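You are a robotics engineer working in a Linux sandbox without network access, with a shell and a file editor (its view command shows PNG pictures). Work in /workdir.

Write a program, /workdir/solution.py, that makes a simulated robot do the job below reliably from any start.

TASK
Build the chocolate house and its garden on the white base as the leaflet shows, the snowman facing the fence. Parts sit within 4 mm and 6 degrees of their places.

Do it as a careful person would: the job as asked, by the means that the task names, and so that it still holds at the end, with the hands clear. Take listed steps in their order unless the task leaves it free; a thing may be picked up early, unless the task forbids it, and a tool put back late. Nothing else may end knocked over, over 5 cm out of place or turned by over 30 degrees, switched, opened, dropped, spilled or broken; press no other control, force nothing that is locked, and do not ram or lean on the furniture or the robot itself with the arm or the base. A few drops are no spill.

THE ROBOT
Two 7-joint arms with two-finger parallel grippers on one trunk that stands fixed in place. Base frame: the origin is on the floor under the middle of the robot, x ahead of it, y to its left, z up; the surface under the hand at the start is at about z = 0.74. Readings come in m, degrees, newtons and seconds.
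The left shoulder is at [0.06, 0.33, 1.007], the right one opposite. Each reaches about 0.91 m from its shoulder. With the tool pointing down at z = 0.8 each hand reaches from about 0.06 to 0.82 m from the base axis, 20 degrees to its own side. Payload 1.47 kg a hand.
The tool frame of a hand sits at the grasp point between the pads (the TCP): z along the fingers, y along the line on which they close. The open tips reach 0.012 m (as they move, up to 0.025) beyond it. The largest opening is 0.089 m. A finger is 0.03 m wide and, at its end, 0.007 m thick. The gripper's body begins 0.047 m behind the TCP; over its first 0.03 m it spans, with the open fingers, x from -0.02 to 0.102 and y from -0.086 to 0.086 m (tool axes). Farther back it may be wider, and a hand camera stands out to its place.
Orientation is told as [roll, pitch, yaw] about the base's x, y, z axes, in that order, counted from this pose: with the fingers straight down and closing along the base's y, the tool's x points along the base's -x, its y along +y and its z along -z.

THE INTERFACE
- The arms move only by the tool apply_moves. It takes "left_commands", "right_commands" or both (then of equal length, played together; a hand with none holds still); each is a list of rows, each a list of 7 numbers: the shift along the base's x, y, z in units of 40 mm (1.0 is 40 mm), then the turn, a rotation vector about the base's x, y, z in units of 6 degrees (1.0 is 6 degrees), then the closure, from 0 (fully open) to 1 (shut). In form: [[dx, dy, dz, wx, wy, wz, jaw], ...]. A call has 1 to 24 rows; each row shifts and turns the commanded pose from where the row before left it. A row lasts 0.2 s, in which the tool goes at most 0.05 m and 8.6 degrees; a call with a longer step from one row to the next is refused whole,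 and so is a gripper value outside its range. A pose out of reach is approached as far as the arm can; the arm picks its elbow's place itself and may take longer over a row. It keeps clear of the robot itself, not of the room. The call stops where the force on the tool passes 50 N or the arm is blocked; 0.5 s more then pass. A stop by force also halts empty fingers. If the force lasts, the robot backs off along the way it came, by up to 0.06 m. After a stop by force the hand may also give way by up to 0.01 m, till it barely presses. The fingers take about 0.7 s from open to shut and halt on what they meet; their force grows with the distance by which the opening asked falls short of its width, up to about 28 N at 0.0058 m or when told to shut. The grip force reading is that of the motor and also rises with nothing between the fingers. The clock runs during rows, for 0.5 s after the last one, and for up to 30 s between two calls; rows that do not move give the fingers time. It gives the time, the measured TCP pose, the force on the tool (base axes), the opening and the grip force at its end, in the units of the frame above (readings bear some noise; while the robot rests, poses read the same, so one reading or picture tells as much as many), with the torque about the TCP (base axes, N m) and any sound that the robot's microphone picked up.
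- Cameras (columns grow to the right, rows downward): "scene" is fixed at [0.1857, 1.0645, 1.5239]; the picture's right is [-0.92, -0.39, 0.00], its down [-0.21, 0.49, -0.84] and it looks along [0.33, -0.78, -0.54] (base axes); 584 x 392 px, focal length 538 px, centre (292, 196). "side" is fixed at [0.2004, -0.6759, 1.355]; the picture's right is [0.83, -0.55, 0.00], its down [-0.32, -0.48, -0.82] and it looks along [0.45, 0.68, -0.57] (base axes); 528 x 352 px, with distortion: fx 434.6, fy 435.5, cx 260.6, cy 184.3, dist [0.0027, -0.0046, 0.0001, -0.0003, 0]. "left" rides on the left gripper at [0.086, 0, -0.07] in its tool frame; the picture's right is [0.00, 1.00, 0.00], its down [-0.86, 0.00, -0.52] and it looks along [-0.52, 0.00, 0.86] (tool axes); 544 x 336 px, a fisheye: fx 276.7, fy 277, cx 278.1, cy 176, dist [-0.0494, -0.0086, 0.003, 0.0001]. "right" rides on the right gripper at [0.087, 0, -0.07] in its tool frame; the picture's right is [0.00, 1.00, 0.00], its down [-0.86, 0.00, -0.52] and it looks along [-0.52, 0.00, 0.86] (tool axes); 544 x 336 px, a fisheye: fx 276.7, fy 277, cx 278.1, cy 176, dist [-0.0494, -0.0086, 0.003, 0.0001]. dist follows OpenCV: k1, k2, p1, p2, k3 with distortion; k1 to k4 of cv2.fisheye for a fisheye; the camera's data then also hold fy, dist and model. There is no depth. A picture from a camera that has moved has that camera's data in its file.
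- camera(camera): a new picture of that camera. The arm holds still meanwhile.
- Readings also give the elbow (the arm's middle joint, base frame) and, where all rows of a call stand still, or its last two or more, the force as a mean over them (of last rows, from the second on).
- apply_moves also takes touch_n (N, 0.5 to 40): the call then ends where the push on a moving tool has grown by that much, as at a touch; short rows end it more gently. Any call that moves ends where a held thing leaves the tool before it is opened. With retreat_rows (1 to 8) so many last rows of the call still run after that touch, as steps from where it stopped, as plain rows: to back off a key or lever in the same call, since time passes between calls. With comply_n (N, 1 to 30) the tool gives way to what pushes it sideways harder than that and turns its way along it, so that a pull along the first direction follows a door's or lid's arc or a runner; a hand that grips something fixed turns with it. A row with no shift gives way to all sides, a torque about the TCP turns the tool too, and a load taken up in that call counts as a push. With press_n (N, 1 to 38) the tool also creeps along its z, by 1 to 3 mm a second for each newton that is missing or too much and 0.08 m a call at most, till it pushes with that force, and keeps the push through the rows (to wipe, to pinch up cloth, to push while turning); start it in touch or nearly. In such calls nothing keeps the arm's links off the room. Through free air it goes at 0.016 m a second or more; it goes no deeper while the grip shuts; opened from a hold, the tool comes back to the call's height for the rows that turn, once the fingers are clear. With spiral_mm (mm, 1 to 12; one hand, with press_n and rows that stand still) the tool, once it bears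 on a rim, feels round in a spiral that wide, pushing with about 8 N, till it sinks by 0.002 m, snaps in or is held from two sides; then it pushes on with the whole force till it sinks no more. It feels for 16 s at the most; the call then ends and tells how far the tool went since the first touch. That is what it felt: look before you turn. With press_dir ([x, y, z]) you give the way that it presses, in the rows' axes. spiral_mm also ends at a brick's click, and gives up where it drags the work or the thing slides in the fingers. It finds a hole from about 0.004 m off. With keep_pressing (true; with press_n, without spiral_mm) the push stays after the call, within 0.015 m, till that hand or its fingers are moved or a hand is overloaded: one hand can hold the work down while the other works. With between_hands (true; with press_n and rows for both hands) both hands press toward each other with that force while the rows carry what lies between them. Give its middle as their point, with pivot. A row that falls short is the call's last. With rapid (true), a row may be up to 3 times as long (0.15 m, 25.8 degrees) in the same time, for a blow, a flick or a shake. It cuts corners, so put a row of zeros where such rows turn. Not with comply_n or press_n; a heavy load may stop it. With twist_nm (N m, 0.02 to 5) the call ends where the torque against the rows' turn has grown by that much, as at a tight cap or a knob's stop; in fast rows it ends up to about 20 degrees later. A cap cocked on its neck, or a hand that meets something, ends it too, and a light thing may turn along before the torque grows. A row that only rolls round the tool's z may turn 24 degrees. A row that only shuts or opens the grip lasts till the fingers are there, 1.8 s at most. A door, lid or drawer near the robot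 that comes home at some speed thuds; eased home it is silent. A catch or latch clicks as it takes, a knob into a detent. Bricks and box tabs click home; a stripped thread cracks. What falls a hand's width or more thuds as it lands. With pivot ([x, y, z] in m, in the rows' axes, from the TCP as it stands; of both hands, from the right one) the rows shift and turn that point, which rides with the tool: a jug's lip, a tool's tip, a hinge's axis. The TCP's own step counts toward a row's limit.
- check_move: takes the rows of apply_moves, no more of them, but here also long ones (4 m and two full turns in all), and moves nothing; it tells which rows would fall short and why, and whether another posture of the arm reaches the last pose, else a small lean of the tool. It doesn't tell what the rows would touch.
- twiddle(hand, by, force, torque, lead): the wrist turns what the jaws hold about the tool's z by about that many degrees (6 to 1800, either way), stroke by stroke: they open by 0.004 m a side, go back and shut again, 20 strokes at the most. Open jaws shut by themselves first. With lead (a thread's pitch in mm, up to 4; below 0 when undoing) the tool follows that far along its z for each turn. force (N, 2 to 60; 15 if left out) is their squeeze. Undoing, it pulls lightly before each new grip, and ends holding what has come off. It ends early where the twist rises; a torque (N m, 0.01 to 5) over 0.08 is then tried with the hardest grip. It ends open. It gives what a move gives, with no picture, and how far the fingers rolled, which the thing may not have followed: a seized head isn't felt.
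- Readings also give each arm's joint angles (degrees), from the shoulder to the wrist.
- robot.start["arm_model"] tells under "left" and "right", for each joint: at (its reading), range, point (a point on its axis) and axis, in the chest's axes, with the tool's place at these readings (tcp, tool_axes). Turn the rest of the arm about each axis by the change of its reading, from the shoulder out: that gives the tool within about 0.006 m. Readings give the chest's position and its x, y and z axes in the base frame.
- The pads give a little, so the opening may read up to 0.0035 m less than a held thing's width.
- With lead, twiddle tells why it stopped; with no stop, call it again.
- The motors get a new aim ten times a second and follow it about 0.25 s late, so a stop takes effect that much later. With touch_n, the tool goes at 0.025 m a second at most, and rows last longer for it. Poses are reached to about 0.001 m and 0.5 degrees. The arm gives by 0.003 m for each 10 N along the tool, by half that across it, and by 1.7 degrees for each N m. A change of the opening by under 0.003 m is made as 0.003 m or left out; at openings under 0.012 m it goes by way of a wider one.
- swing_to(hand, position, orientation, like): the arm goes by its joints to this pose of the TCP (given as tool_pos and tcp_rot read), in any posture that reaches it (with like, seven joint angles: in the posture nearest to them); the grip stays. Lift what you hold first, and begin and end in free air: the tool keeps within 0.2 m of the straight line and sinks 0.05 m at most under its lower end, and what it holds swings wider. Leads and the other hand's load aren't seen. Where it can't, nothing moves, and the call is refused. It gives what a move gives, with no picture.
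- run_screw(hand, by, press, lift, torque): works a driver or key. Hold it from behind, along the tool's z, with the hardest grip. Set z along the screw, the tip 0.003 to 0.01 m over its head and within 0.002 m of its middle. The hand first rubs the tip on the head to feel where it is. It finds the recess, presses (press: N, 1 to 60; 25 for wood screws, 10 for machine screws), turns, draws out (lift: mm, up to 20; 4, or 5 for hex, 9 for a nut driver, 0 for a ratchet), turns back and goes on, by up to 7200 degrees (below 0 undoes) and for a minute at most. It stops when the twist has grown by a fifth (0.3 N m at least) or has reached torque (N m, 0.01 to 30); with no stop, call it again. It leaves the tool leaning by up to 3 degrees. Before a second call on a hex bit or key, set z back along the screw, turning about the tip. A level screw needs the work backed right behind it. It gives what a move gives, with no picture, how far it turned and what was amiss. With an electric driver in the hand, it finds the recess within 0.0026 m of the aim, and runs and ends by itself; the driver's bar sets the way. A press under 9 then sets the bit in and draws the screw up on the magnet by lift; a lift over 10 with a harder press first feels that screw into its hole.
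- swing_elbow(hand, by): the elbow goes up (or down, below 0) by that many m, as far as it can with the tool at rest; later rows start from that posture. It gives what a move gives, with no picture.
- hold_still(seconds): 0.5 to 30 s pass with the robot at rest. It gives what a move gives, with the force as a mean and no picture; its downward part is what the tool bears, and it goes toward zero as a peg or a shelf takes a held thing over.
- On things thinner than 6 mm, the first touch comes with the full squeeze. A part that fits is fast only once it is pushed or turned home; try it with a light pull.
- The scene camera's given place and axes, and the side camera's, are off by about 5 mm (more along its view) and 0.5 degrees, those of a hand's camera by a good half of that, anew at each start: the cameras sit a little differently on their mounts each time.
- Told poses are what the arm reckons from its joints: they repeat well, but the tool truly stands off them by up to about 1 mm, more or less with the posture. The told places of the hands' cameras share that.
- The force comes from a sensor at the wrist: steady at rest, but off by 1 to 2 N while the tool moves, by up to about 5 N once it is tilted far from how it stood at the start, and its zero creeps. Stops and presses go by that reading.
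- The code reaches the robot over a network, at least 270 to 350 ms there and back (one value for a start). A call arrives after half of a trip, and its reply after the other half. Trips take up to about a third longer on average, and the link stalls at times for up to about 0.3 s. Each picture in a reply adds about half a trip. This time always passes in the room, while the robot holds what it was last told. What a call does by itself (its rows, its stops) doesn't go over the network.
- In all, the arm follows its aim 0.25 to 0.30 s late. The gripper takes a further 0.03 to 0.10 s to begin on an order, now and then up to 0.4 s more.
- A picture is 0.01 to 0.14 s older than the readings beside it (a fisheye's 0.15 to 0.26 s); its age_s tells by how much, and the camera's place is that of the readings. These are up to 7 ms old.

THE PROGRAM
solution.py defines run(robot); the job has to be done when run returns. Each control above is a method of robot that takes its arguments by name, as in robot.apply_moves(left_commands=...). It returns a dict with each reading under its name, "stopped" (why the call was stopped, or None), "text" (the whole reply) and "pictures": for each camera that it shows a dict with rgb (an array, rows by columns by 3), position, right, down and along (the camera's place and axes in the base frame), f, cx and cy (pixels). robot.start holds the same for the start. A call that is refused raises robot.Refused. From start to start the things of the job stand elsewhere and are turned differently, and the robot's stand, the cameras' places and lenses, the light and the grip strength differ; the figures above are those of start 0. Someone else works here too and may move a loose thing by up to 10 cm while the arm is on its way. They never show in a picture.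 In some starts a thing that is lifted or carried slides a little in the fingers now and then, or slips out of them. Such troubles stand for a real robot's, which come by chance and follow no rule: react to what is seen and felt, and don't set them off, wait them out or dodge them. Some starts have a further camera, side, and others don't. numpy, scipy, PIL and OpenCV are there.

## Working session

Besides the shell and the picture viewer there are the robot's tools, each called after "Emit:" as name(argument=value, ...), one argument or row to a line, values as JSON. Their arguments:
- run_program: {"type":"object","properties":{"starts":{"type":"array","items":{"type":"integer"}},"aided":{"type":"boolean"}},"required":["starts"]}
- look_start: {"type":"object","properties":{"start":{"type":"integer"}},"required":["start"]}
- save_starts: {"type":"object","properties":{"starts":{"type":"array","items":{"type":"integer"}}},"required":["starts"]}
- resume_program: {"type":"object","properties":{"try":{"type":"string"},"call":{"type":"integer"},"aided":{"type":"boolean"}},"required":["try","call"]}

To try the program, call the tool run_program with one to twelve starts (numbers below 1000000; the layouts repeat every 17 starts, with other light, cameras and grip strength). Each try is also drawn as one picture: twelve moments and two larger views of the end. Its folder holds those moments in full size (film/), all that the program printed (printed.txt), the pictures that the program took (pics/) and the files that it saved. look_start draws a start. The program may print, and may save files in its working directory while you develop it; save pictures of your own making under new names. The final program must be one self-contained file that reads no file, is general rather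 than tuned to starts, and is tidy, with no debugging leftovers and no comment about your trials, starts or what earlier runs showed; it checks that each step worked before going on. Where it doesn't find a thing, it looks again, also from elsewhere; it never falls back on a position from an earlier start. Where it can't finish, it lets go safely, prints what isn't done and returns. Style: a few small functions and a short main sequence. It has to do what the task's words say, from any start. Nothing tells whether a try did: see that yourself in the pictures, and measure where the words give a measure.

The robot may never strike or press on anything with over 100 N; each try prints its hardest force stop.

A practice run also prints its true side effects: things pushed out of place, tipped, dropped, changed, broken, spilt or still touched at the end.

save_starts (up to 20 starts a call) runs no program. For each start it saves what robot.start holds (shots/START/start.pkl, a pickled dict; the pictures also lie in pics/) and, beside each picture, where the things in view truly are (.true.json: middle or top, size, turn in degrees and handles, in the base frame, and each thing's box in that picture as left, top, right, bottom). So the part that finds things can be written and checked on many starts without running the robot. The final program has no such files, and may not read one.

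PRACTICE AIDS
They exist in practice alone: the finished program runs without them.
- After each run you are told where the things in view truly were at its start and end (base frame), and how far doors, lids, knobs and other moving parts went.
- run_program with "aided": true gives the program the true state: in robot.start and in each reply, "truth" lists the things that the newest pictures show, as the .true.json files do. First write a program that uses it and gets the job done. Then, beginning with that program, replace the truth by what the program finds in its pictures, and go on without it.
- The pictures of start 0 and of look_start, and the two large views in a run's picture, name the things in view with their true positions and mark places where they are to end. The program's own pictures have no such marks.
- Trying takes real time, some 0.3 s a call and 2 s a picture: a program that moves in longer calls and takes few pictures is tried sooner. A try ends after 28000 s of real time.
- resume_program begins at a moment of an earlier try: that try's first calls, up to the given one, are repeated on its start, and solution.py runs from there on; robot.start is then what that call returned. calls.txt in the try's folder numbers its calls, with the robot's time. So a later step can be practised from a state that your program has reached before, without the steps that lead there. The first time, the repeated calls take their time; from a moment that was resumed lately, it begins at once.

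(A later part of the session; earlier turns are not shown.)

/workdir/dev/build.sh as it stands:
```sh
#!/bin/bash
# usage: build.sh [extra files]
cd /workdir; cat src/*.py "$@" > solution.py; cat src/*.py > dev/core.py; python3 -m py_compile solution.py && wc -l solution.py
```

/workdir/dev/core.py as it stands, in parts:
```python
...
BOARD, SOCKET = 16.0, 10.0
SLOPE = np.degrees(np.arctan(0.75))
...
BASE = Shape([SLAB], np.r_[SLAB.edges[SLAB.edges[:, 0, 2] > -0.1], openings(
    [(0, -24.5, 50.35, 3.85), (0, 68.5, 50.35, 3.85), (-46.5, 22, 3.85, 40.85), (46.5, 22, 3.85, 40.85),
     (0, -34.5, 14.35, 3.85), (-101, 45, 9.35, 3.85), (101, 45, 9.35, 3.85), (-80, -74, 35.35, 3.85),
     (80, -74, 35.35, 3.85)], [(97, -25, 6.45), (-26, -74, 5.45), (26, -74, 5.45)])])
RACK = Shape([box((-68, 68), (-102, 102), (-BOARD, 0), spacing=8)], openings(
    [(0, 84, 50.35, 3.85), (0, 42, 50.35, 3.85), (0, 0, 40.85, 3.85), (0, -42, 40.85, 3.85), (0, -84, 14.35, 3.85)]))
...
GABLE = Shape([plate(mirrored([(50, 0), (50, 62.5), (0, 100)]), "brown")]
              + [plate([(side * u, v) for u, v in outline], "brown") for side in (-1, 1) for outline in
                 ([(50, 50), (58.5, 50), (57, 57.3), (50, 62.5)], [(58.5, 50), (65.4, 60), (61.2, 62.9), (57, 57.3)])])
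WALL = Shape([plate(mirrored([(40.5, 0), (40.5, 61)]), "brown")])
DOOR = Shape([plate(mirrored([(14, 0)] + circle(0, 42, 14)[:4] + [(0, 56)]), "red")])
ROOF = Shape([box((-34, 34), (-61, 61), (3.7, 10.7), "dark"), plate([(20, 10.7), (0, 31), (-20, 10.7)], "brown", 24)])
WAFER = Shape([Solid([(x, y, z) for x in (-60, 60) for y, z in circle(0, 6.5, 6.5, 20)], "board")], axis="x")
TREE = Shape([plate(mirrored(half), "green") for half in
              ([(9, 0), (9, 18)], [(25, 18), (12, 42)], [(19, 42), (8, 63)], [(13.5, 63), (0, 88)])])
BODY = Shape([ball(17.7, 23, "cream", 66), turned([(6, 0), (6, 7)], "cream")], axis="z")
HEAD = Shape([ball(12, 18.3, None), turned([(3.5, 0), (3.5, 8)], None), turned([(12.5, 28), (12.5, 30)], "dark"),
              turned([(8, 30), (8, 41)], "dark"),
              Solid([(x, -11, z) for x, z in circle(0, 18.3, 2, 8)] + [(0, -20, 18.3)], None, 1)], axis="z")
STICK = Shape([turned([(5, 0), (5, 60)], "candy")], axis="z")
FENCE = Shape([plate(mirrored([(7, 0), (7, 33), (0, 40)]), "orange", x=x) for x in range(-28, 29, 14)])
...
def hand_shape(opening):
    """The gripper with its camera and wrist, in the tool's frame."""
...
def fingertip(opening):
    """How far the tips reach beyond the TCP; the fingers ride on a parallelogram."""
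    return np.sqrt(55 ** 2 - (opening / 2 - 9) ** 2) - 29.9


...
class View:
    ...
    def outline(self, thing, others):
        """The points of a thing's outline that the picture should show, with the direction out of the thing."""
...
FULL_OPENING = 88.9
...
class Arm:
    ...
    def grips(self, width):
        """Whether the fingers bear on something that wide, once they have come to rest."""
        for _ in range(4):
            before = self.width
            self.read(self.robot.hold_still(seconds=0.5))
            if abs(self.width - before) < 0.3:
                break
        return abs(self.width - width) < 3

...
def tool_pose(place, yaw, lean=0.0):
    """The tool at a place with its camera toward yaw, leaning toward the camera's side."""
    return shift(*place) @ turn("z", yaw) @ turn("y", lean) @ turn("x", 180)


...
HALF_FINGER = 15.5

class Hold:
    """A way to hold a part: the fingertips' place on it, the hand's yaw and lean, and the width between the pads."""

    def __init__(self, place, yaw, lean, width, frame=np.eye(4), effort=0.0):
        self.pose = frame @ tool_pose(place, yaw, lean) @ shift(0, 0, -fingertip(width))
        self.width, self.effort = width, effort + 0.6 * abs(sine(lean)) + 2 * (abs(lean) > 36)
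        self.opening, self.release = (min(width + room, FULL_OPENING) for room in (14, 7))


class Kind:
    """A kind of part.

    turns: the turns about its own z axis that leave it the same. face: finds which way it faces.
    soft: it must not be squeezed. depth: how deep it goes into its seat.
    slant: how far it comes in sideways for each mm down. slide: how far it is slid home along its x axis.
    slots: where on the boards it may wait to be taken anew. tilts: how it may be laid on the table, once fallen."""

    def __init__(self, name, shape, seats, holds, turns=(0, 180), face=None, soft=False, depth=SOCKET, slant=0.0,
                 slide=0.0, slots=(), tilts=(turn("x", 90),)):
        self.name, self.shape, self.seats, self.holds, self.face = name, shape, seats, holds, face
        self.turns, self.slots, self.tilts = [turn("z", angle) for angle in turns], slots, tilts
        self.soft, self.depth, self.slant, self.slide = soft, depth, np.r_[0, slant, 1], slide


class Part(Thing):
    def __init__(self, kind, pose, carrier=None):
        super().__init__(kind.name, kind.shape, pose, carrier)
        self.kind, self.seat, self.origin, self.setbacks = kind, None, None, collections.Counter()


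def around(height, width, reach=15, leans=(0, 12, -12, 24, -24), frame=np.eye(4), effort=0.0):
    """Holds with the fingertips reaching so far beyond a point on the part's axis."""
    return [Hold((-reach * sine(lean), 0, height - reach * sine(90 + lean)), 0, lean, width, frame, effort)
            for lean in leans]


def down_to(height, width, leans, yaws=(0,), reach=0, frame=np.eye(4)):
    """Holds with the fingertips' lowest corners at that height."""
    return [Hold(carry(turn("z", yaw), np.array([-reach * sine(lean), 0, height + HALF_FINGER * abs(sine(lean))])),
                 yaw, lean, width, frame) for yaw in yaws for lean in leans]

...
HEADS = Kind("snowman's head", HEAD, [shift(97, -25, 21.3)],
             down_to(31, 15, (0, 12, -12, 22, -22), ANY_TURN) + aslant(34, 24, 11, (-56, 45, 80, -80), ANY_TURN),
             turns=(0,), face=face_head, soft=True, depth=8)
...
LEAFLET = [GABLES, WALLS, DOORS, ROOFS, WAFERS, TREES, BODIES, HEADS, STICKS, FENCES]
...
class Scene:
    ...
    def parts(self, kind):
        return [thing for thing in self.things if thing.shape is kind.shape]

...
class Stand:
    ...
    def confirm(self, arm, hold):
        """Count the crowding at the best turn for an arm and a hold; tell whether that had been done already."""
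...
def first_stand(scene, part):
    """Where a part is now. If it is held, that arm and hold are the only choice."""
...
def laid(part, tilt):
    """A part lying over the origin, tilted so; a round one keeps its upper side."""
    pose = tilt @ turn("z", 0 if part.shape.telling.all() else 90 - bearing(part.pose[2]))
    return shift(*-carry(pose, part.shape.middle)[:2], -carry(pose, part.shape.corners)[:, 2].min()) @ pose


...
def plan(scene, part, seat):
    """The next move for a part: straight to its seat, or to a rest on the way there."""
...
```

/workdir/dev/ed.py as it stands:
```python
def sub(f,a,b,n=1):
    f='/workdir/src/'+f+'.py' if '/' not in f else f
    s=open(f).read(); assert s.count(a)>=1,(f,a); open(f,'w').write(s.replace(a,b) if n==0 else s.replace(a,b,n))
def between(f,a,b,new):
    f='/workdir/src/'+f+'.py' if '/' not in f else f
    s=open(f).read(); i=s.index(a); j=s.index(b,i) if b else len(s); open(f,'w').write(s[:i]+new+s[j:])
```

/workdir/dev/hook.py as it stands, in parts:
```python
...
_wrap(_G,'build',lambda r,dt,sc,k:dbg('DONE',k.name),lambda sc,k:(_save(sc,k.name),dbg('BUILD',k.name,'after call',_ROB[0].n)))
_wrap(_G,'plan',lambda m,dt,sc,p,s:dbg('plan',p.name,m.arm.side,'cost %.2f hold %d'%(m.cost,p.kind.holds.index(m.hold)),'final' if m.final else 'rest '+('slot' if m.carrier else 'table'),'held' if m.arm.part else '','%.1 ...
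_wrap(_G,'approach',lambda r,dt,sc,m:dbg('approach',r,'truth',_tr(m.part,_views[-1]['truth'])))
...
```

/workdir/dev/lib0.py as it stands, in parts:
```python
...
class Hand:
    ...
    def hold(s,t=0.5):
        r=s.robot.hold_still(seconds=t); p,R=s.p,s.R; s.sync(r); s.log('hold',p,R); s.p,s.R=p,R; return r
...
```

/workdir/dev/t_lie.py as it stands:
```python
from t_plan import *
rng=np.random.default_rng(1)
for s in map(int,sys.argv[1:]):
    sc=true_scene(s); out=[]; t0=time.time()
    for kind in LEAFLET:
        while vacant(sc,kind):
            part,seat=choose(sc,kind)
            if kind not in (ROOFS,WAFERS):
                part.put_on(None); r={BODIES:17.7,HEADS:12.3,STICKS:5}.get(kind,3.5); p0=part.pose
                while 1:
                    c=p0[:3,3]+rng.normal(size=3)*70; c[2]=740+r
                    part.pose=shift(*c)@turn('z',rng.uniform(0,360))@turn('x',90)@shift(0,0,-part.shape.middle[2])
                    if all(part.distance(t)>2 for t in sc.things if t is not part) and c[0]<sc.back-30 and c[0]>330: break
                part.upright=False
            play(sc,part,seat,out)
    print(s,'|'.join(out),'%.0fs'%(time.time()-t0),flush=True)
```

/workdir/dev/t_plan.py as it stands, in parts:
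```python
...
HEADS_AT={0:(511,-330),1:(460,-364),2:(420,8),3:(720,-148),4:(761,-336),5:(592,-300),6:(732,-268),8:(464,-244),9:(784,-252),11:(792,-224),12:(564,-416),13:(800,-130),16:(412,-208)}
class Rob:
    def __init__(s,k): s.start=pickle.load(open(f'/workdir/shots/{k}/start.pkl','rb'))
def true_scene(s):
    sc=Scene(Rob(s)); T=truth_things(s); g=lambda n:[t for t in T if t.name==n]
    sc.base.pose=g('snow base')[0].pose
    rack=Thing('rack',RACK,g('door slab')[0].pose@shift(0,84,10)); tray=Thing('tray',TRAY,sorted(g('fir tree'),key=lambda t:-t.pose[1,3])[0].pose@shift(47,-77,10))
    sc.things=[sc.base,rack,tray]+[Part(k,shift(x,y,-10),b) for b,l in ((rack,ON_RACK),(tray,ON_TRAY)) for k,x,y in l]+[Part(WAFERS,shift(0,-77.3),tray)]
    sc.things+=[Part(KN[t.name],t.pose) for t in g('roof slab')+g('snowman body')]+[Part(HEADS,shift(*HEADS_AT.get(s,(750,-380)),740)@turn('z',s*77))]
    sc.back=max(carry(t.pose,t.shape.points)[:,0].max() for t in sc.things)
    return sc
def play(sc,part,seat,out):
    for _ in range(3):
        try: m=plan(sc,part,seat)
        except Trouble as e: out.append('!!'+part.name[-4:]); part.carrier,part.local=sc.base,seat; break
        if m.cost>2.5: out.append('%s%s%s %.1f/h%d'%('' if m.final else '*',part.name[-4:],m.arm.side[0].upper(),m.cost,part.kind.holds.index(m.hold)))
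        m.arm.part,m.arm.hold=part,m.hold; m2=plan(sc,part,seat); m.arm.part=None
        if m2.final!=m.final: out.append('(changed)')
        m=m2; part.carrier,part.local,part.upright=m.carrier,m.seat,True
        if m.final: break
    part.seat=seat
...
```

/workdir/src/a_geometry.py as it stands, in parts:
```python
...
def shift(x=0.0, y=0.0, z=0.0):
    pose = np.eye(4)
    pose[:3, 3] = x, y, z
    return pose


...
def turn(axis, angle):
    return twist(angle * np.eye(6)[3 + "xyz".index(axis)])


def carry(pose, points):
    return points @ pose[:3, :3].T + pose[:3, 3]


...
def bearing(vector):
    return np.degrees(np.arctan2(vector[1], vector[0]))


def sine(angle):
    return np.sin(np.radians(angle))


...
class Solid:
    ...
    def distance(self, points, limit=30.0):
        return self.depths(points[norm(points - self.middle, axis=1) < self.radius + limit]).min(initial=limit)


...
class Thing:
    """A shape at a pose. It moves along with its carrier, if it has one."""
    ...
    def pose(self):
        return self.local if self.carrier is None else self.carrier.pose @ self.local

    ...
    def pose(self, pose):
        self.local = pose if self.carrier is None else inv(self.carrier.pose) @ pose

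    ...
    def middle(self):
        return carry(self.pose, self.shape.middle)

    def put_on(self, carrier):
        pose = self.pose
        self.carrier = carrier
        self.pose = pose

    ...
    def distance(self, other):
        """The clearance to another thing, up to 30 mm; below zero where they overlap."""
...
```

```bash
cd /workdir; dev/py - <<'E'
from ed import *
sub('dev/t_plan.py',"m.carrier,m.seat,True","m.carrier,m.seat,bool(m.carrier or m.seat[2,2]>.99)")
sub('dev/t_plan.py',"range(3)","range(4)")
sub('dev/t_plan.py',"('' if m.final else '*',","('' if m.final else '*' if m.carrier else '^' if m.seat[2,2]>.99 else '_',")
sub('dev/t_plan.py',"m2=plan(sc,part,seat); m.arm.part=None","m2=m if FAST else plan(sc,part,seat); m.arm.part=None")
sub('dev/t_plan.py',"class Rob:","FAST=True\nclass Rob:")
E
(dev/py dev/t_lie.py 0 1 2 > /tmp/a.txt 2>&1 &  dev/py dev/t_lie.py 3 4 5 > /tmp/b.txt 2>&1; wait); cat /tmp/a.txt /tmp/b.txt | cut -c1-900
```

```text
0 ableL 4.9/h5|ableL 6.1/h9|*wallL 6.3/h5|*wallL 6.8/h5|doorR 5.9/h6|*treeR 6.7/h8|*treeR 6.0/h7|_bodyR 11.2/h13|^headR 6.9/h145|_tickL 11.7/h13|tickL 4.3/h7|tickR 6.7/h5|enceR 6.3/h8|enceR 5.1/h8 49s
1 ableL 5.2/h6|!!able|_wallL 14.6/h17|*wallL 7.9/h5|_wallL 13.7/h15|*wallL 7.7/h3|doorL 4.4/h5|^roofL 3.5/h11|*treeR 10.3/h5|!!tree|^bodyL 7.7/h11|_headL 15.0/h146|^headL 5.5/h145|tickL 5.3/h8|_tickL 11.7/h10|tickL 4.1/h7|_enceR 12.2/h17|enceL 4.8/h8|enceR 5.4/h9 57s
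2 ableL 4.7/h6|!!able|^wallL 10.4/h3|*wallL 6.0/h5|doorL 5.7/h4|!!tree|_treeR 12.3/h10|*treeR 6.0/h7|^bodyL 7.7/h11|^headR 6.1/h192|!!tick|_tickR 11.6/h15|tickR 4.3/h7|_enceR 12.0/h15|enceR 5.0/h9|_enceR 10.2/h13|enceR 4.8/h8 54s
3 _ableL 14.6/h10|ableL 4.6/h7|ableL 6.7/h9|^wallL 9.2/h3|^wallL 9.9/h5|doorL 4.6/h5|^roofL 4.1/h1|!!tree|_treeR 12.7/h10|*treeL 6.1/h7|^bodyR 6.9/h11|^headL 7.6/h192|_tickL 11.5/h15|tickR 4.3/h7|tickR 5.6/h5|_enceR 11.6/h14|enceL 4.9/h8|enceL 5.8/h8 62s
4 !!able|ableL 5.5/h7|^wallL 8.4/h3|_wallL 14.1/h18|^wallL 8.1/h6|doorL 5.3/h3|^roofR 3.9/h11|roofL 2.9/h11|^treeR 8.3/h5|_treeR 17.4/h10|*treeL 6.1/h6|_bodyR 11.1/h12|_headR 14.9/h195|^headL 5.8/h145|^tickR 9.5/h5|_tickR 11.5/h12|tickL 4.4/h7|_enceL 15.0/h11|enceL 5.4/h8|_enceR 11.6/h10|enceL 5.5/h8 60s
5 !!able|!!able|^wallR 8.9/h6|*wallL 7.4/h3|doorL 6.9/h4|^roofL 3.0/h1|!!tree|!!tree|^bodyL 7.7/h8|^headR 6.2/h145|tickR 4.9/h8|!!tick|enceL 6.3/h9|enceR 4.9/h8 42s
```

```bash
cd /workdir; cat > dev/t_lie2.py <<'E'
from t_plan import *
rng=np.random.default_rng(2); K=getattr(core,sys.argv[1]); n=0; bad=0
for s in range(0,17):
    sc=true_scene(s)
    for kind in LEAFLET:
        if kind is K: break
        for p,seat in zip(sc.parts(kind),kind.seats): p.carrier,p.local,p.seat=sc.base,seat,seat
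    part=sc.parts(K)[0]; seat=K.seats[s%len(K.seats)]; p0=part.pose; part.put_on(None); part.upright=False
    for k in range(int(sys.argv[2])):
        goal=(sc.base.pose@seat)[:3,3]
        while 1:
            u=rng.uniform(); c=p0[:3,3]*u+goal*(1-u)+rng.normal(size=3)*40; c[2]=740
            lay=turn('z',rng.uniform(0,360))@laid(part,K.tilts[0]@turn('z',rng.choice(360) if K is HEADS else 0))
            part.pose=shift(*c)@lay
            if abs(carry(inv(sc.base.pose),c)[:2]/(120,80)).max()<1: part.pose=shift(0,0,16)@part.pose
            if all(part.distance(t)>-0.1 for t in sc.things if t is not part) and c[0]<sc.back-30 and c[0]>330: break
        n+=1
        try: plan(sc,part,seat)
        except Trouble:
            bad+=1; st=first_stand(sc,part); a=np.isfinite(st.costs).any((0,2)).sum()
            for h in range(len(K.holds)):
                for arm in (0,1):
                    while np.isfinite(st.costs[arm,h].min()) and not st.confirm(arm,h): pass
            print(s,part.middle.round(),'reach',a,'free',np.flatnonzero(np.isfinite(st.costs).any((0,2))),'near',[(t.name,round(part.distance(t))) for t in sc.things if t is not part and part.distance(t)<20])
print(sys.argv[1],bad,'of',n)
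E
(dev/py dev/t_lie2.py GABLES 2 > /tmp/a.txt 2>&1 &  dev/py dev/t_lie2.py TREES 2 > /tmp/b.txt 2>&1; wait); cat /tmp/a.txt /tmp/b.txt | cut -c1-200
```

```text
2 [571. 223. 760.] reach 5 free [] near [('base', 0), ('rack', 11)]
8 [554. 140. 760.] reach 5 free [] near [('base', 0), ('rack', 12)]
GABLES 2 of 34
0 [ 765. -141.  744.] reach 0 free [] near [('tray', 16)]
2 [580.  10. 760.] reach 7 free [] near [('base', 0), ('side wall', 10), ('gable', 17)]
3 [606.  -4. 744.] reach 2 free [] near [('tray', 10)]
4 [ 538. -119.  744.] reach 7 free [] near [('base', 2), ('gable', 13)]
6 [ 495. -139.  744.] reach 5 free [] near [('base', 4), ('tray', 1)]
8 [564. -76. 744.] reach 7 free [] near [('tray', 6)]
9 [372. -88. 760.] reach 7 free [] near [('base', 0), ('side wall', 10)]
9 [378. -77. 760.] reach 7 free [] near [('base', 0), ('side wall', 3), ('gable', 20)]
11 [ 657. -101.  760.] reach 2 free [] near [('base', 0)]
11 [ 699. -198.  744.] reach 2 free [] near [('tray', 2)]
12 [353.  81. 760.] reach 2 free [] near [('base', 0), ('side wall', 8), ('gable', 12)]
12 [427. -88. 744.] reach 7 free [] near [('base', 10), ('tray', 11)]
13 [629.   1. 760.] reach 4 free [] near [('base', 0), ('side wall', 7), ('gable', 20)]
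14 [578. -48. 760.] reach 7 free [] near [('base', 0), ('side wall', 5), ('gable', 19)]
14 [658. -31. 760.] reach 7 free [] near [('base', 0), ('side wall', 6), ('gable', 3)]
16 [605. -45. 744.] reach 7 free [] near [('base', 9)]
TREES 16 of 34
```

```bash
cd /workdir; dev/py - <<'E'
from ed import *
between('e_parts','class Hold:',None,'''class Hold:
    """A way to hold a part: the fingertips' place on it, the hand's yaw and lean, and the width between the pads."""

    def __init__(self, place, yaw, lean, width, frame=np.eye(4), effort=0.0):
        self.pose = frame @ tool_pose(place, yaw, lean) @ shift(0, 0, -fingertip(width))
        self.width, self.effort = width, effort + 0.6 * abs(sine(lean))
        self.opening, self.release = (min(width + room, FULL_OPENING) for room in (14, 7))


class Kind:
    """A kind of part.

    fallen: further holds, for a part that is not upright. tilts: how such a part may be laid on the table.
    turns: the turns about its own z axis that leave it the same. face: finds which way it faces.
    soft: it must not be squeezed. depth: how deep it goes into its seat.
    slant: how far it comes in sideways for each mm down. slide: how far it is slid home along its x axis.
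    slots: where on the boards it may wait to be taken anew."""

    def __init__(self, name, shape, seats, holds, fallen=(), tilts=(turn("x", 90),), turns=(0, 180), face=None,
                 soft=False, depth=SOCKET, slant=0.0, slide=0.0, slots=()):
        self.name, self.shape, self.seats, self.holds, self.face = name, shape, seats, holds, face
        self.fallen = [hold for hold in fallen
                       if Thing("hand", hand_shape(hold.width + 4), hold.pose).distance(Thing(name, shape)) > 0]
        self.turns, self.slots, self.tilts = [turn("z", angle) for angle in turns], slots, tilts
        self.soft, self.depth, self.slant, self.slide = soft, depth, np.r_[0, slant, 1], slide


class Part(Thing):
    def __init__(self, kind, pose, carrier=None):
        super().__init__(kind.name, kind.shape, pose, carrier)
        self.kind, self.seat, self.origin, self.setbacks = kind, None, None, collections.Counter()

    @property
    def holds(self):
        return self.kind.holds + ([] if self.upright else self.kind.fallen)


def around(height, width, reach=15, leans=(0, 12, -12, 24, -24), **options):
    """Holds with the fingertips reaching so far beyond a point on the part's axis."""
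    return [Hold((-reach * sine(lean), 0, height - reach * sine(90 + lean)), 0, lean, width, **options) for lean in leans]


def down_to(height, width, leans, yaws=(0,), reach=0):
    """Holds with the fingertips' lowest corners at that height."""
    return [Hold(carry(turn("z", yaw), np.array([-reach * sine(lean), 0, height + HALF_FINGER * abs(sine(lean))])),
                 yaw, lean, width) for yaw in yaws for lean in leans]


def pinches(*pairs, reach=2.5):
    """Holds on a part that lies on its side, between two points (x, z, x, z) of its outline.

    A leaning hand takes it with the fingertips' corners, which reach so far beyond those points."""
    holds = []
    for first, second in np.reshape(pairs, (-1, 2, 2)):
        x, z = (first + second) / 2
        frame = shift(x, 0, z) @ turn("y", -bearing(second - first)) @ turn("x", -90)
        for yaw, lean in itertools.product((90, 270), (0, 20, -20, 34, -34, 44, -44, 52, -52)):
            along = np.sign(lean) * (6 * sine(90 + 2 * lean) - HALF_FINGER * sine(90 + lean))
            place = carry(turn("z", yaw), np.array([along, 0, HALF_FINGER * abs(sine(lean)) - reach]))
            holds.append(Hold(place, yaw, lean, norm(second - first), frame, 1.5))
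    return holds


def sockets(*places, yaw=0):
    return [shift(x, y, -SOCKET) @ turn("z", yaw) for x, y in places]


ANY_TURN = range(0, 360, 15)
RIDGE = shift(0, 22, 100 - SOCKET)
GABLE_SEATS, STICK_SEATS = sockets((0, 68.5), (0, -24.5)), sockets((-26, -74), (26, -74))
FENCE_SEATS = sockets((-80, -74), (80, -74))
LONG_SLOTS = [(RACK, slot) for slot in sockets((0, 84), (0, 42))]
SHORT_SLOTS = LONG_SLOTS + [(BASE, slot) for slot in FENCE_SEATS]

GABLES = Kind("gable", GABLE, GABLE_SEATS, around(80, 7),
              pinches(*[np.multiply(pair, (side, 1, side, 1)) for side in (1, -1)
                        for pair in ((60.6, 62.1, 64.6, 59.1), (50, 0, 61.2, 62.9))]),
              slots=LONG_SLOTS + [(BASE, slot) for slot in GABLE_SEATS])
WALLS = Kind("side wall", WALL, sockets((-46.5, 22), (46.5, 22), yaw=90), around(54, 7, leans=(0, 10, -10)),
             pinches(*[(-40.5, z, 40.5, z) for z in (38, 20)], *[(x, 0, x, 61) for x in (0, -20, 20)]),
             face=face_wall, slots=LONG_SLOTS)
DOORS = Kind("door", DOOR, sockets((0, -34.5)),
             [Hold((0, 4.3 - 15 * sine(90 + lean), 25 - 15 * sine(lean)), -90, lean, 28) for lean in (10, 15, 20)],
             pinches((-14, 36, 14, 36), (-14, 15, 14, 15), (0, 0, 0, 56), (-14, 0, 4, 55.4), (14, 0, -4, 55.4)),
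             slant=-0.2, slots=SHORT_SLOTS)
ROOFS = Kind("roof", ROOF, [RIDGE @ turn("z", yaw) @ turn("y", SLOPE) @ shift(36.3, 0, -3.7) for yaw in (0, 180)],
             down_to(12.7, 24, (0, 12, -12, 24, -24, 36, -36), (0, 180), 16),
             [hold for side in (-90, 90) for yaw in (-90, 90) for hold in
              around(34, 7, 12, (0,), frame=shift(0, 0, 7.2) @ turn("y", side) @ turn("z", yaw), effort=5)],
             tilts=(turn("y", -40), turn("y", 40)), turns=(0,), face=face_roof, slide=5.5)
WAFERS = Kind("wafer", WAFER, [RIDGE @ shift(0, 0, 3.2) @ turn("z", 90)],
              down_to(2.5, 12.05, (0, 7, -7, 14, -14, 28, -28)), tilts=(), face=face_wafer, soft=True)
TREES = Kind("tree", TREE, sockets((-101, 45), (101, 45)), around(64, 7),
             pinches((-19, 42, 19, 42), (-25, 18, 25, 18), (-13.5, 63, 13.5, 63), (-9, 8, 9, 8),
                     *[np.multiply(pair, (side, 1, side, 1)) for side in (1, -1)
                       for pair in ((25, 18, -19, 42), (25, 18, -13.5, 63), (9, 0, -13.5, 63))]), slots=SHORT_SLOTS)
BODIES = Kind("snowman's body", BODY, [shift(97, -25, -9.5)], around(23, 33, 9, (0, 12, -12, 20, -20)),
              [hold for roll in (0, 35, -35) for hold in
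               around(0, 33, 7, range(-168, 169, 24), frame=shift(0, 0, 23) @ turn("x", roll), effort=1.5)],
              tilts=(turn("x", 60),), turns=ANY_TURN, soft=True, depth=9.5)
HEADS = Kind("snowman's head", HEAD, [shift(97, -25, 21.3)], down_to(31, 15, (0, 12, -12, 22, -22), ANY_TURN),
             pinches((-12, 31, 12, 31), (-12, 22, 12, 22), reach=10.5), turns=(0,), face=face_head, soft=True, depth=8)
STICKS = Kind("candy stick", STICK, STICK_SEATS, around(50, 10),
              pinches((-5, 38, 5, 38), (-5, 15, 5, 15), (-5, 52, 5, 52), (0, 0, 0, 60), reach=4),
              turns=ANY_TURN, slots=[(BASE, slot) for slot in STICK_SEATS])
FENCES = Kind("fence", FENCE, FENCE_SEATS, around(24, 7, 8, (0, 10, -10)) + around(35, 7, 8, (0, 10, -10, 20, -20), effort=1),
              pinches((-35, 31, 35, 31), (-35, 15, 35, 15), *[(x, 0, x, 40) for x in (0, -28, 28)]), slots=SHORT_SLOTS)

LEAFLET = [GABLES, WALLS, DOORS, ROOFS, WAFERS, TREES, BODIES, HEADS, STICKS, FENCES]
ON_RACK = [(DOORS, 0, -84), (WALLS, 0, -42), (WALLS, 0, 0), (GABLES, 0, 42), (GABLES, 0, 84)]
ON_TRAY = [(TREES, -47, 77), (TREES, 47, 77), (FENCES, -47, 33), (FENCES, 47, 33), (STICKS, -72, -19), (STICKS, -26, -19)]
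''')
sub('g_plan','part.kind.holds','part.holds',0)
sub('g_plan','''    """A part lying over the origin, tilted so; a round one keeps its upper side."""
    pose = tilt @ turn("z", 0 if part.shape.telling.all() else 90 - bearing(part.pose[2]))
    return shift(*-carry(pose, part.shape.middle)[:2], -carry(pose, part.shape.corners)[:, 2].min()) @ pose
''','''    """The pose of a part that lies over the origin, tilted so."""
    return shift(*-carry(tilt, part.shape.middle)[:2], -carry(tilt, part.shape.corners)[:, 2].min()) @ tilt
''')
sub('dev/t_lie2.py',"K.tilts[0]@turn('z',rng.choice(360) if K is HEADS else 0)","K.tilts[0]")
sub('dev/t_lie2.py',"len(K.holds)","len(part.holds)")
sub('dev/t_lie2.py',"n=0; bad=0","n=0; bad=0; t0=time.time()")
sub('dev/t_lie2.py',"'of',n)","'of',n,'%.1fs each'%((time.time()-t0)/n))")
sub('dev/t_plan.py',"part.kind.holds.index","part.holds.index")
sub('dev/hook.py',"p.kind.holds.index","p.holds.index")
E
dev/build.sh; time dev/py -c "
from tools import *
print([(k.name,len(k.holds),len(k.fallen)) for k in LEAFLET])"
(dev/py dev/t_lie2.py GABLES 2 > /tmp/a.txt 2>&1 &  dev/py dev/t_lie2.py TREES 2 > /tmp/b.txt 2>&1; wait); cat /tmp/a.txt /tmp/b.txt | cut -c1-200
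```

```text
1455 solution.py
[('gable', 5, 32), ('side wall', 3, 90), ('door', 3, 90), ('roof', 14, 4), ('wafer', 7, 0), ('tree', 5, 118), ("snowman's body", 5, 45), ("snowman's head", 120, 36), ('candy stick', 5, 72), ('fence', 8, 90)]
0 [605. 153. 760.] reach 24 free [ 7  8  9 10 11 12 14 15 16 17 18 19 20 21 22 23 24 25 29 30 32 34 36] near [('base', 0)]
0 [581. 227. 760.] reach 19 free [ 5  6  7  9 15 16 17 18 21 22 23 24 29 30] near [('base', 0), ('rack', 3)]
1 [467. 159. 760.] reach 32 free [ 5  6  7  8  9 10 11 12 14 15 16 17 18 19 20 21 22 23 24 25 26 29 30 32 34 36] near [('base', 0)]
1 [449. 101. 760.] reach 32 free [ 5  6  7  8  9 10 11 12 13 14 15 16 17 18 19 20 21 22 23 24 25 26 27 28 29 30 31 32 33 34 35 36] near [('base', 0)]
2 [558.  36. 760.] reach 24 free [ 5  6  7  8  9 10 11 12 13 14 15 16 17 18 19 20 21 22 23 25 30 32 34 36] near [('base', 0)]
2 [571. 223. 760.] reach 32 free [ 5  6  8 10 12 14 15 16 17 21 22 23 24 25 26 27 28 29 30 31 32 33 34 36] near [('base', 0), ('rack', 11)]
3 [406. 138. 760.] reach 24 free [ 5  6  8 10 12 14 15 17 21 22 23 24 25 26 27 28 29 30 31 32 33 34 36] near [('base', 0)]
3 [500. 206. 760.] reach 27 free [ 5  6  7  8  9 10 11 12 14 15 16 17 18 19 20 21 22 23 25 29 30 31 32 33 34 36] near [('base', 0)]
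4 [568.  -5. 760.] reach 32 free [ 5  6  7  8  9 10 11 12 14 15 16 17 18 19 20 21 22 23 24 25 26 27 28 29 30 31 32 33 34 36] near [('base', 0)]
4 [483.  31. 760.] reach 32 free [ 5  6  7  8  9 10 11 12 13 14 15 16 17 18 19 20 21 22 23 24 25 26 27 28 29 30 31 32 33 34 35 36] near [('base', 0)]
5 [469. 135. 760.] reach 27 free [ 5  6  7  8  9 10 11 12 13 14 15 16 17 18 19 20 21 22 23 24 25 26 29 30 31 32 34] near [('base', 0)]
5 [434.  87. 760.] reach 32 free [ 5  6  7  8  9 10 11 12 13 14 15 16 17 18 19 20 21 22 23 24 25 26 27 28 29 30 31 32 33 34 35 36] near [('base', 0)]
6 [493.  84. 760.] reach 28 free [ 5  6  7  8  9 10 11 12 14 15 16 17 18 19 20 21 22 23 24 25 26 29 30 31 32 34 36] near [('base', 0)]
6 [447.  60. 760.] reach 26 free [ 5  6  7  8  9 10 12 14 15 16 17 18 21 22 23 24 25 26 27 29 30 31 32 33 34 36] near [('base', 0)]
7 [477.  83. 760.] reach 32 free [ 5  6  7  8  9 10 11 12 14 15 16 17 18 19 20 21 22 23 24 25 26 27 28 29 30 31 32 33 34 35 36] near [('base', 0)]
7 [469.  59. 760.] reach 32 free [ 5  6  7  8  9 10 11 12 13 14 15 16 17 18 19 20 21 22 23 24 25 26 27 28 29 30 31 32 33 34 36] near [('base', 0)]
8 [524. 146. 760.] reach 32 free [ 5  6  7  8 10 12 14 15 16 17 18 21 22 23 24 25 26 27 28 29 30 31 32 33 34 35 36] near [('base', 0), ('rack', 13)]
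8 [554. 140. 760.] reach 32 free [ 5  6 12 14 21 22 23 24 25 26 27 28 29 30 31 32 33 34 35 36] near [('base', 0), ('rack', 12)]
9 [475.  60. 760.] reach 32 free [ 5  6  7  8  9 10 11 12 13 14 15 16 17 18 19 20 21 22 23 24 25 26 27 28 29 30 31 32 33 34 35 36] near [('base', 0)]
9 [451.  50. 760.] reach 32 free [ 5  6  7  8  9 10 11 12 14 15 16 17 18 19 20 21 22 23 24 25 26 27 28 29 30 31 32 33 34 35 36] near [('base', 0)]
10 [411.  10. 760.] reach 26 free [ 5  6  7  8  9 10 11 12 14 15 16 17 18 19 20 21 22 23 24 25 29 30 32 34 36] near [('base', 0)]
10 [473. 152. 760.] reach 32 free [ 5  6  8 10 12 14 15 16 17 18 21 22 23 24 25 26 27 28 29 30 31 32 33 34 35 36] near [('base', 0)]
11 [642. 129. 760.] reach 22 free [ 5  6  8 10 15 23 25 30 32 34 36] near [('base', 0), ('rack', 0), ('gable', 11)]
11 [625. -16. 760.] reach 20 free [ 5  6  7  8  9 11 13 15 16 18 19 20 21 22 23 25 30 32 34 36] near [('base', 0)]
12 [456.  83. 760.] reach 32 free [ 5  6  7  8  9 10 11 12 13 14 15 16 17 18 19 20 21 22 23 24 25 26 27 28 29 30 31 32 33 34 35 36] near [('base', 0)]
12 [418. 185. 744.] reach 25 free [ 5  6  8 10 12 14 15 16 17 18] near [('base', 4)]
13 [586. 195. 760.] reach 25 free [ 5  7  8  9 10 11 12 13 14 15 16 17 18 19 20 21 22 23 24 25 29 30 32 34 36] near [('base', 0)]
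13 [551. 169. 760.] reach 27 free [ 5  6  7  8  9 10 12 14 15 16 17 18 22 23 24 25 26 29 30 32 34 36] near [('base', 0)]
14 [627. 149. 760.] reach 24 free [ 7  8  9 10 11 12 14 15 16 17 18 19 20] near [('base', 0), ('rack', 4), ('gable', 20)]
14 [582.  12. 760.] reach 24 free [ 5  6  7  8 10 12 14 15 16 17 21 22 23 24 25 26 27 28 29 30 31 32 33 35] near [('base', 0)]
15 [424. 177. 760.] reach 26 free [ 5  6  7  8  9 10 11 12 13 14 15 16 17 18 19 20 21 22 23 24 25 29 30 32 34 36] near [('base', 0)]
15 [493. 224. 760.] reach 32 free [ 5  6  8 10 12 14 15 16 17 21 22 23 24 25 26 27 28 29 30 31 32 33 34 36] near [('base', 0), ('rack', 19)]
16 [463. 116. 760.] reach 32 free [ 5  6  7  8  9 10 11 12 14 15 16 17 18 19 20 21 22 23 24 25 26 27 28 29 30 31 32 33 34 35 36] near [('base', 0)]
16 [464.  -6. 760.] reach 30 free [ 5  6  7  8  9 10 11 12 13 14 15 16 17 18 19 20 21 22 23 24 25 26 27 29 30 31 32 33 34 36] near [('base', 0)]
GABLES 34 of 34 2.4s each
4 [ 538. -119.  744.] reach 101 free [] near [('base', 2), ('gable', 13)]
6 [ 495. -139.  744.] reach 100 free [] near [('base', 4), ('tray', 1)]
9 [372. -88. 760.] reach 110 free [] near [('base', 0), ('side wall', 10)]
TREES 3 of 34 4.6s each
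real	0m1.128s
user	0m1.203s
sys	0m0.077s
```

```bash
cd /workdir; dev/py - <<'E'
from ed import *
sub('e_parts','(60.6, 62.1, 64.6, 59.1)','(61.1, 62.8, 65.1, 59.8)')
E
dev/build.sh; dev/py -c "
from tools import *
print([(k.name,len(k.holds),len(k.fallen)) for k in LEAFLET[:1]])"
(for k in GABLES WALLS DOORS FENCES; do dev/py dev/t_lie2.py $k 1; done > /tmp/a.txt 2>&1 &  for k in STICKS BODIES HEADS ; do dev/py dev/t_lie2.py $k 1; done > /tmp/b.txt 2>&1; wait); cat /tmp/a.txt /tmp/b.txt | cut -c1-160
```

```text
1455 solution.py
[('gable', 5, 52)]
GABLES 0 of 17 2.5s each
6 [422. -14. 760.] reach 90 free [] near [('base', 0), ('gable', 3), ('gable', 12)]
WALLS 1 of 17 4.2s each
DOORS 0 of 17 4.2s each
0 [549. 183. 760.] reach 88 free [] near [('base', 0), ('door', 11), ('side wall', 7), ('gable', 1), ('candy stick', 10)]
8 [439.  23. 760.] reach 88 free [] near [('base', 0), ('door', 16), ('side wall', 10), ('gable', 5), ('candy stick', 6)]
13 [516.  27. 760.] reach 88 free [] near [('base', 0), ('gable', 14), ('candy stick', 10), ("snowman's body", 6)]
FENCES 3 of 17 4.3s each
3 [485.  91. 761.] reach 72 free [] near [('base', 0), ('door', 7), ('side wall', 17), ('gable', 8)]
9 [442. -23. 761.] reach 72 free [] near [('base', 0), ('door', 12), ('side wall', 19), ('side wall', 12), ('gable', 2)]
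10 [436.  65. 761.] reach 72 free [] near [('base', 0), ('side wall', 7), ('side wall', 17), ('gable', 18)]
16 [511.  -1. 761.] reach 72 free [] near [('base', 0), ('side wall', 5), ('gable', 7), ('tree', 6)]
STICKS 4 of 17 5.2s each
BODIES 0 of 17 4.8s each
1 [516.   9. 772.] reach 39 free [] near [('base', 1), ("snowman's body", 7)]
4 [508.  -4. 772.] reach 39 free [] near [('base', 1), ('side wall', 1), ('gable', 18)]
8 [530.   7. 772.] reach 32 free [] near [('base', 1)]
11 [ 645. -135.  756.] reach 18 free [] near [('base', 8), ('tree', 9)]
13 [ 741. -151.  756.] reach 18 free [] near [('tray', 3)]
HEADS 5 of 17 5.0s each
```

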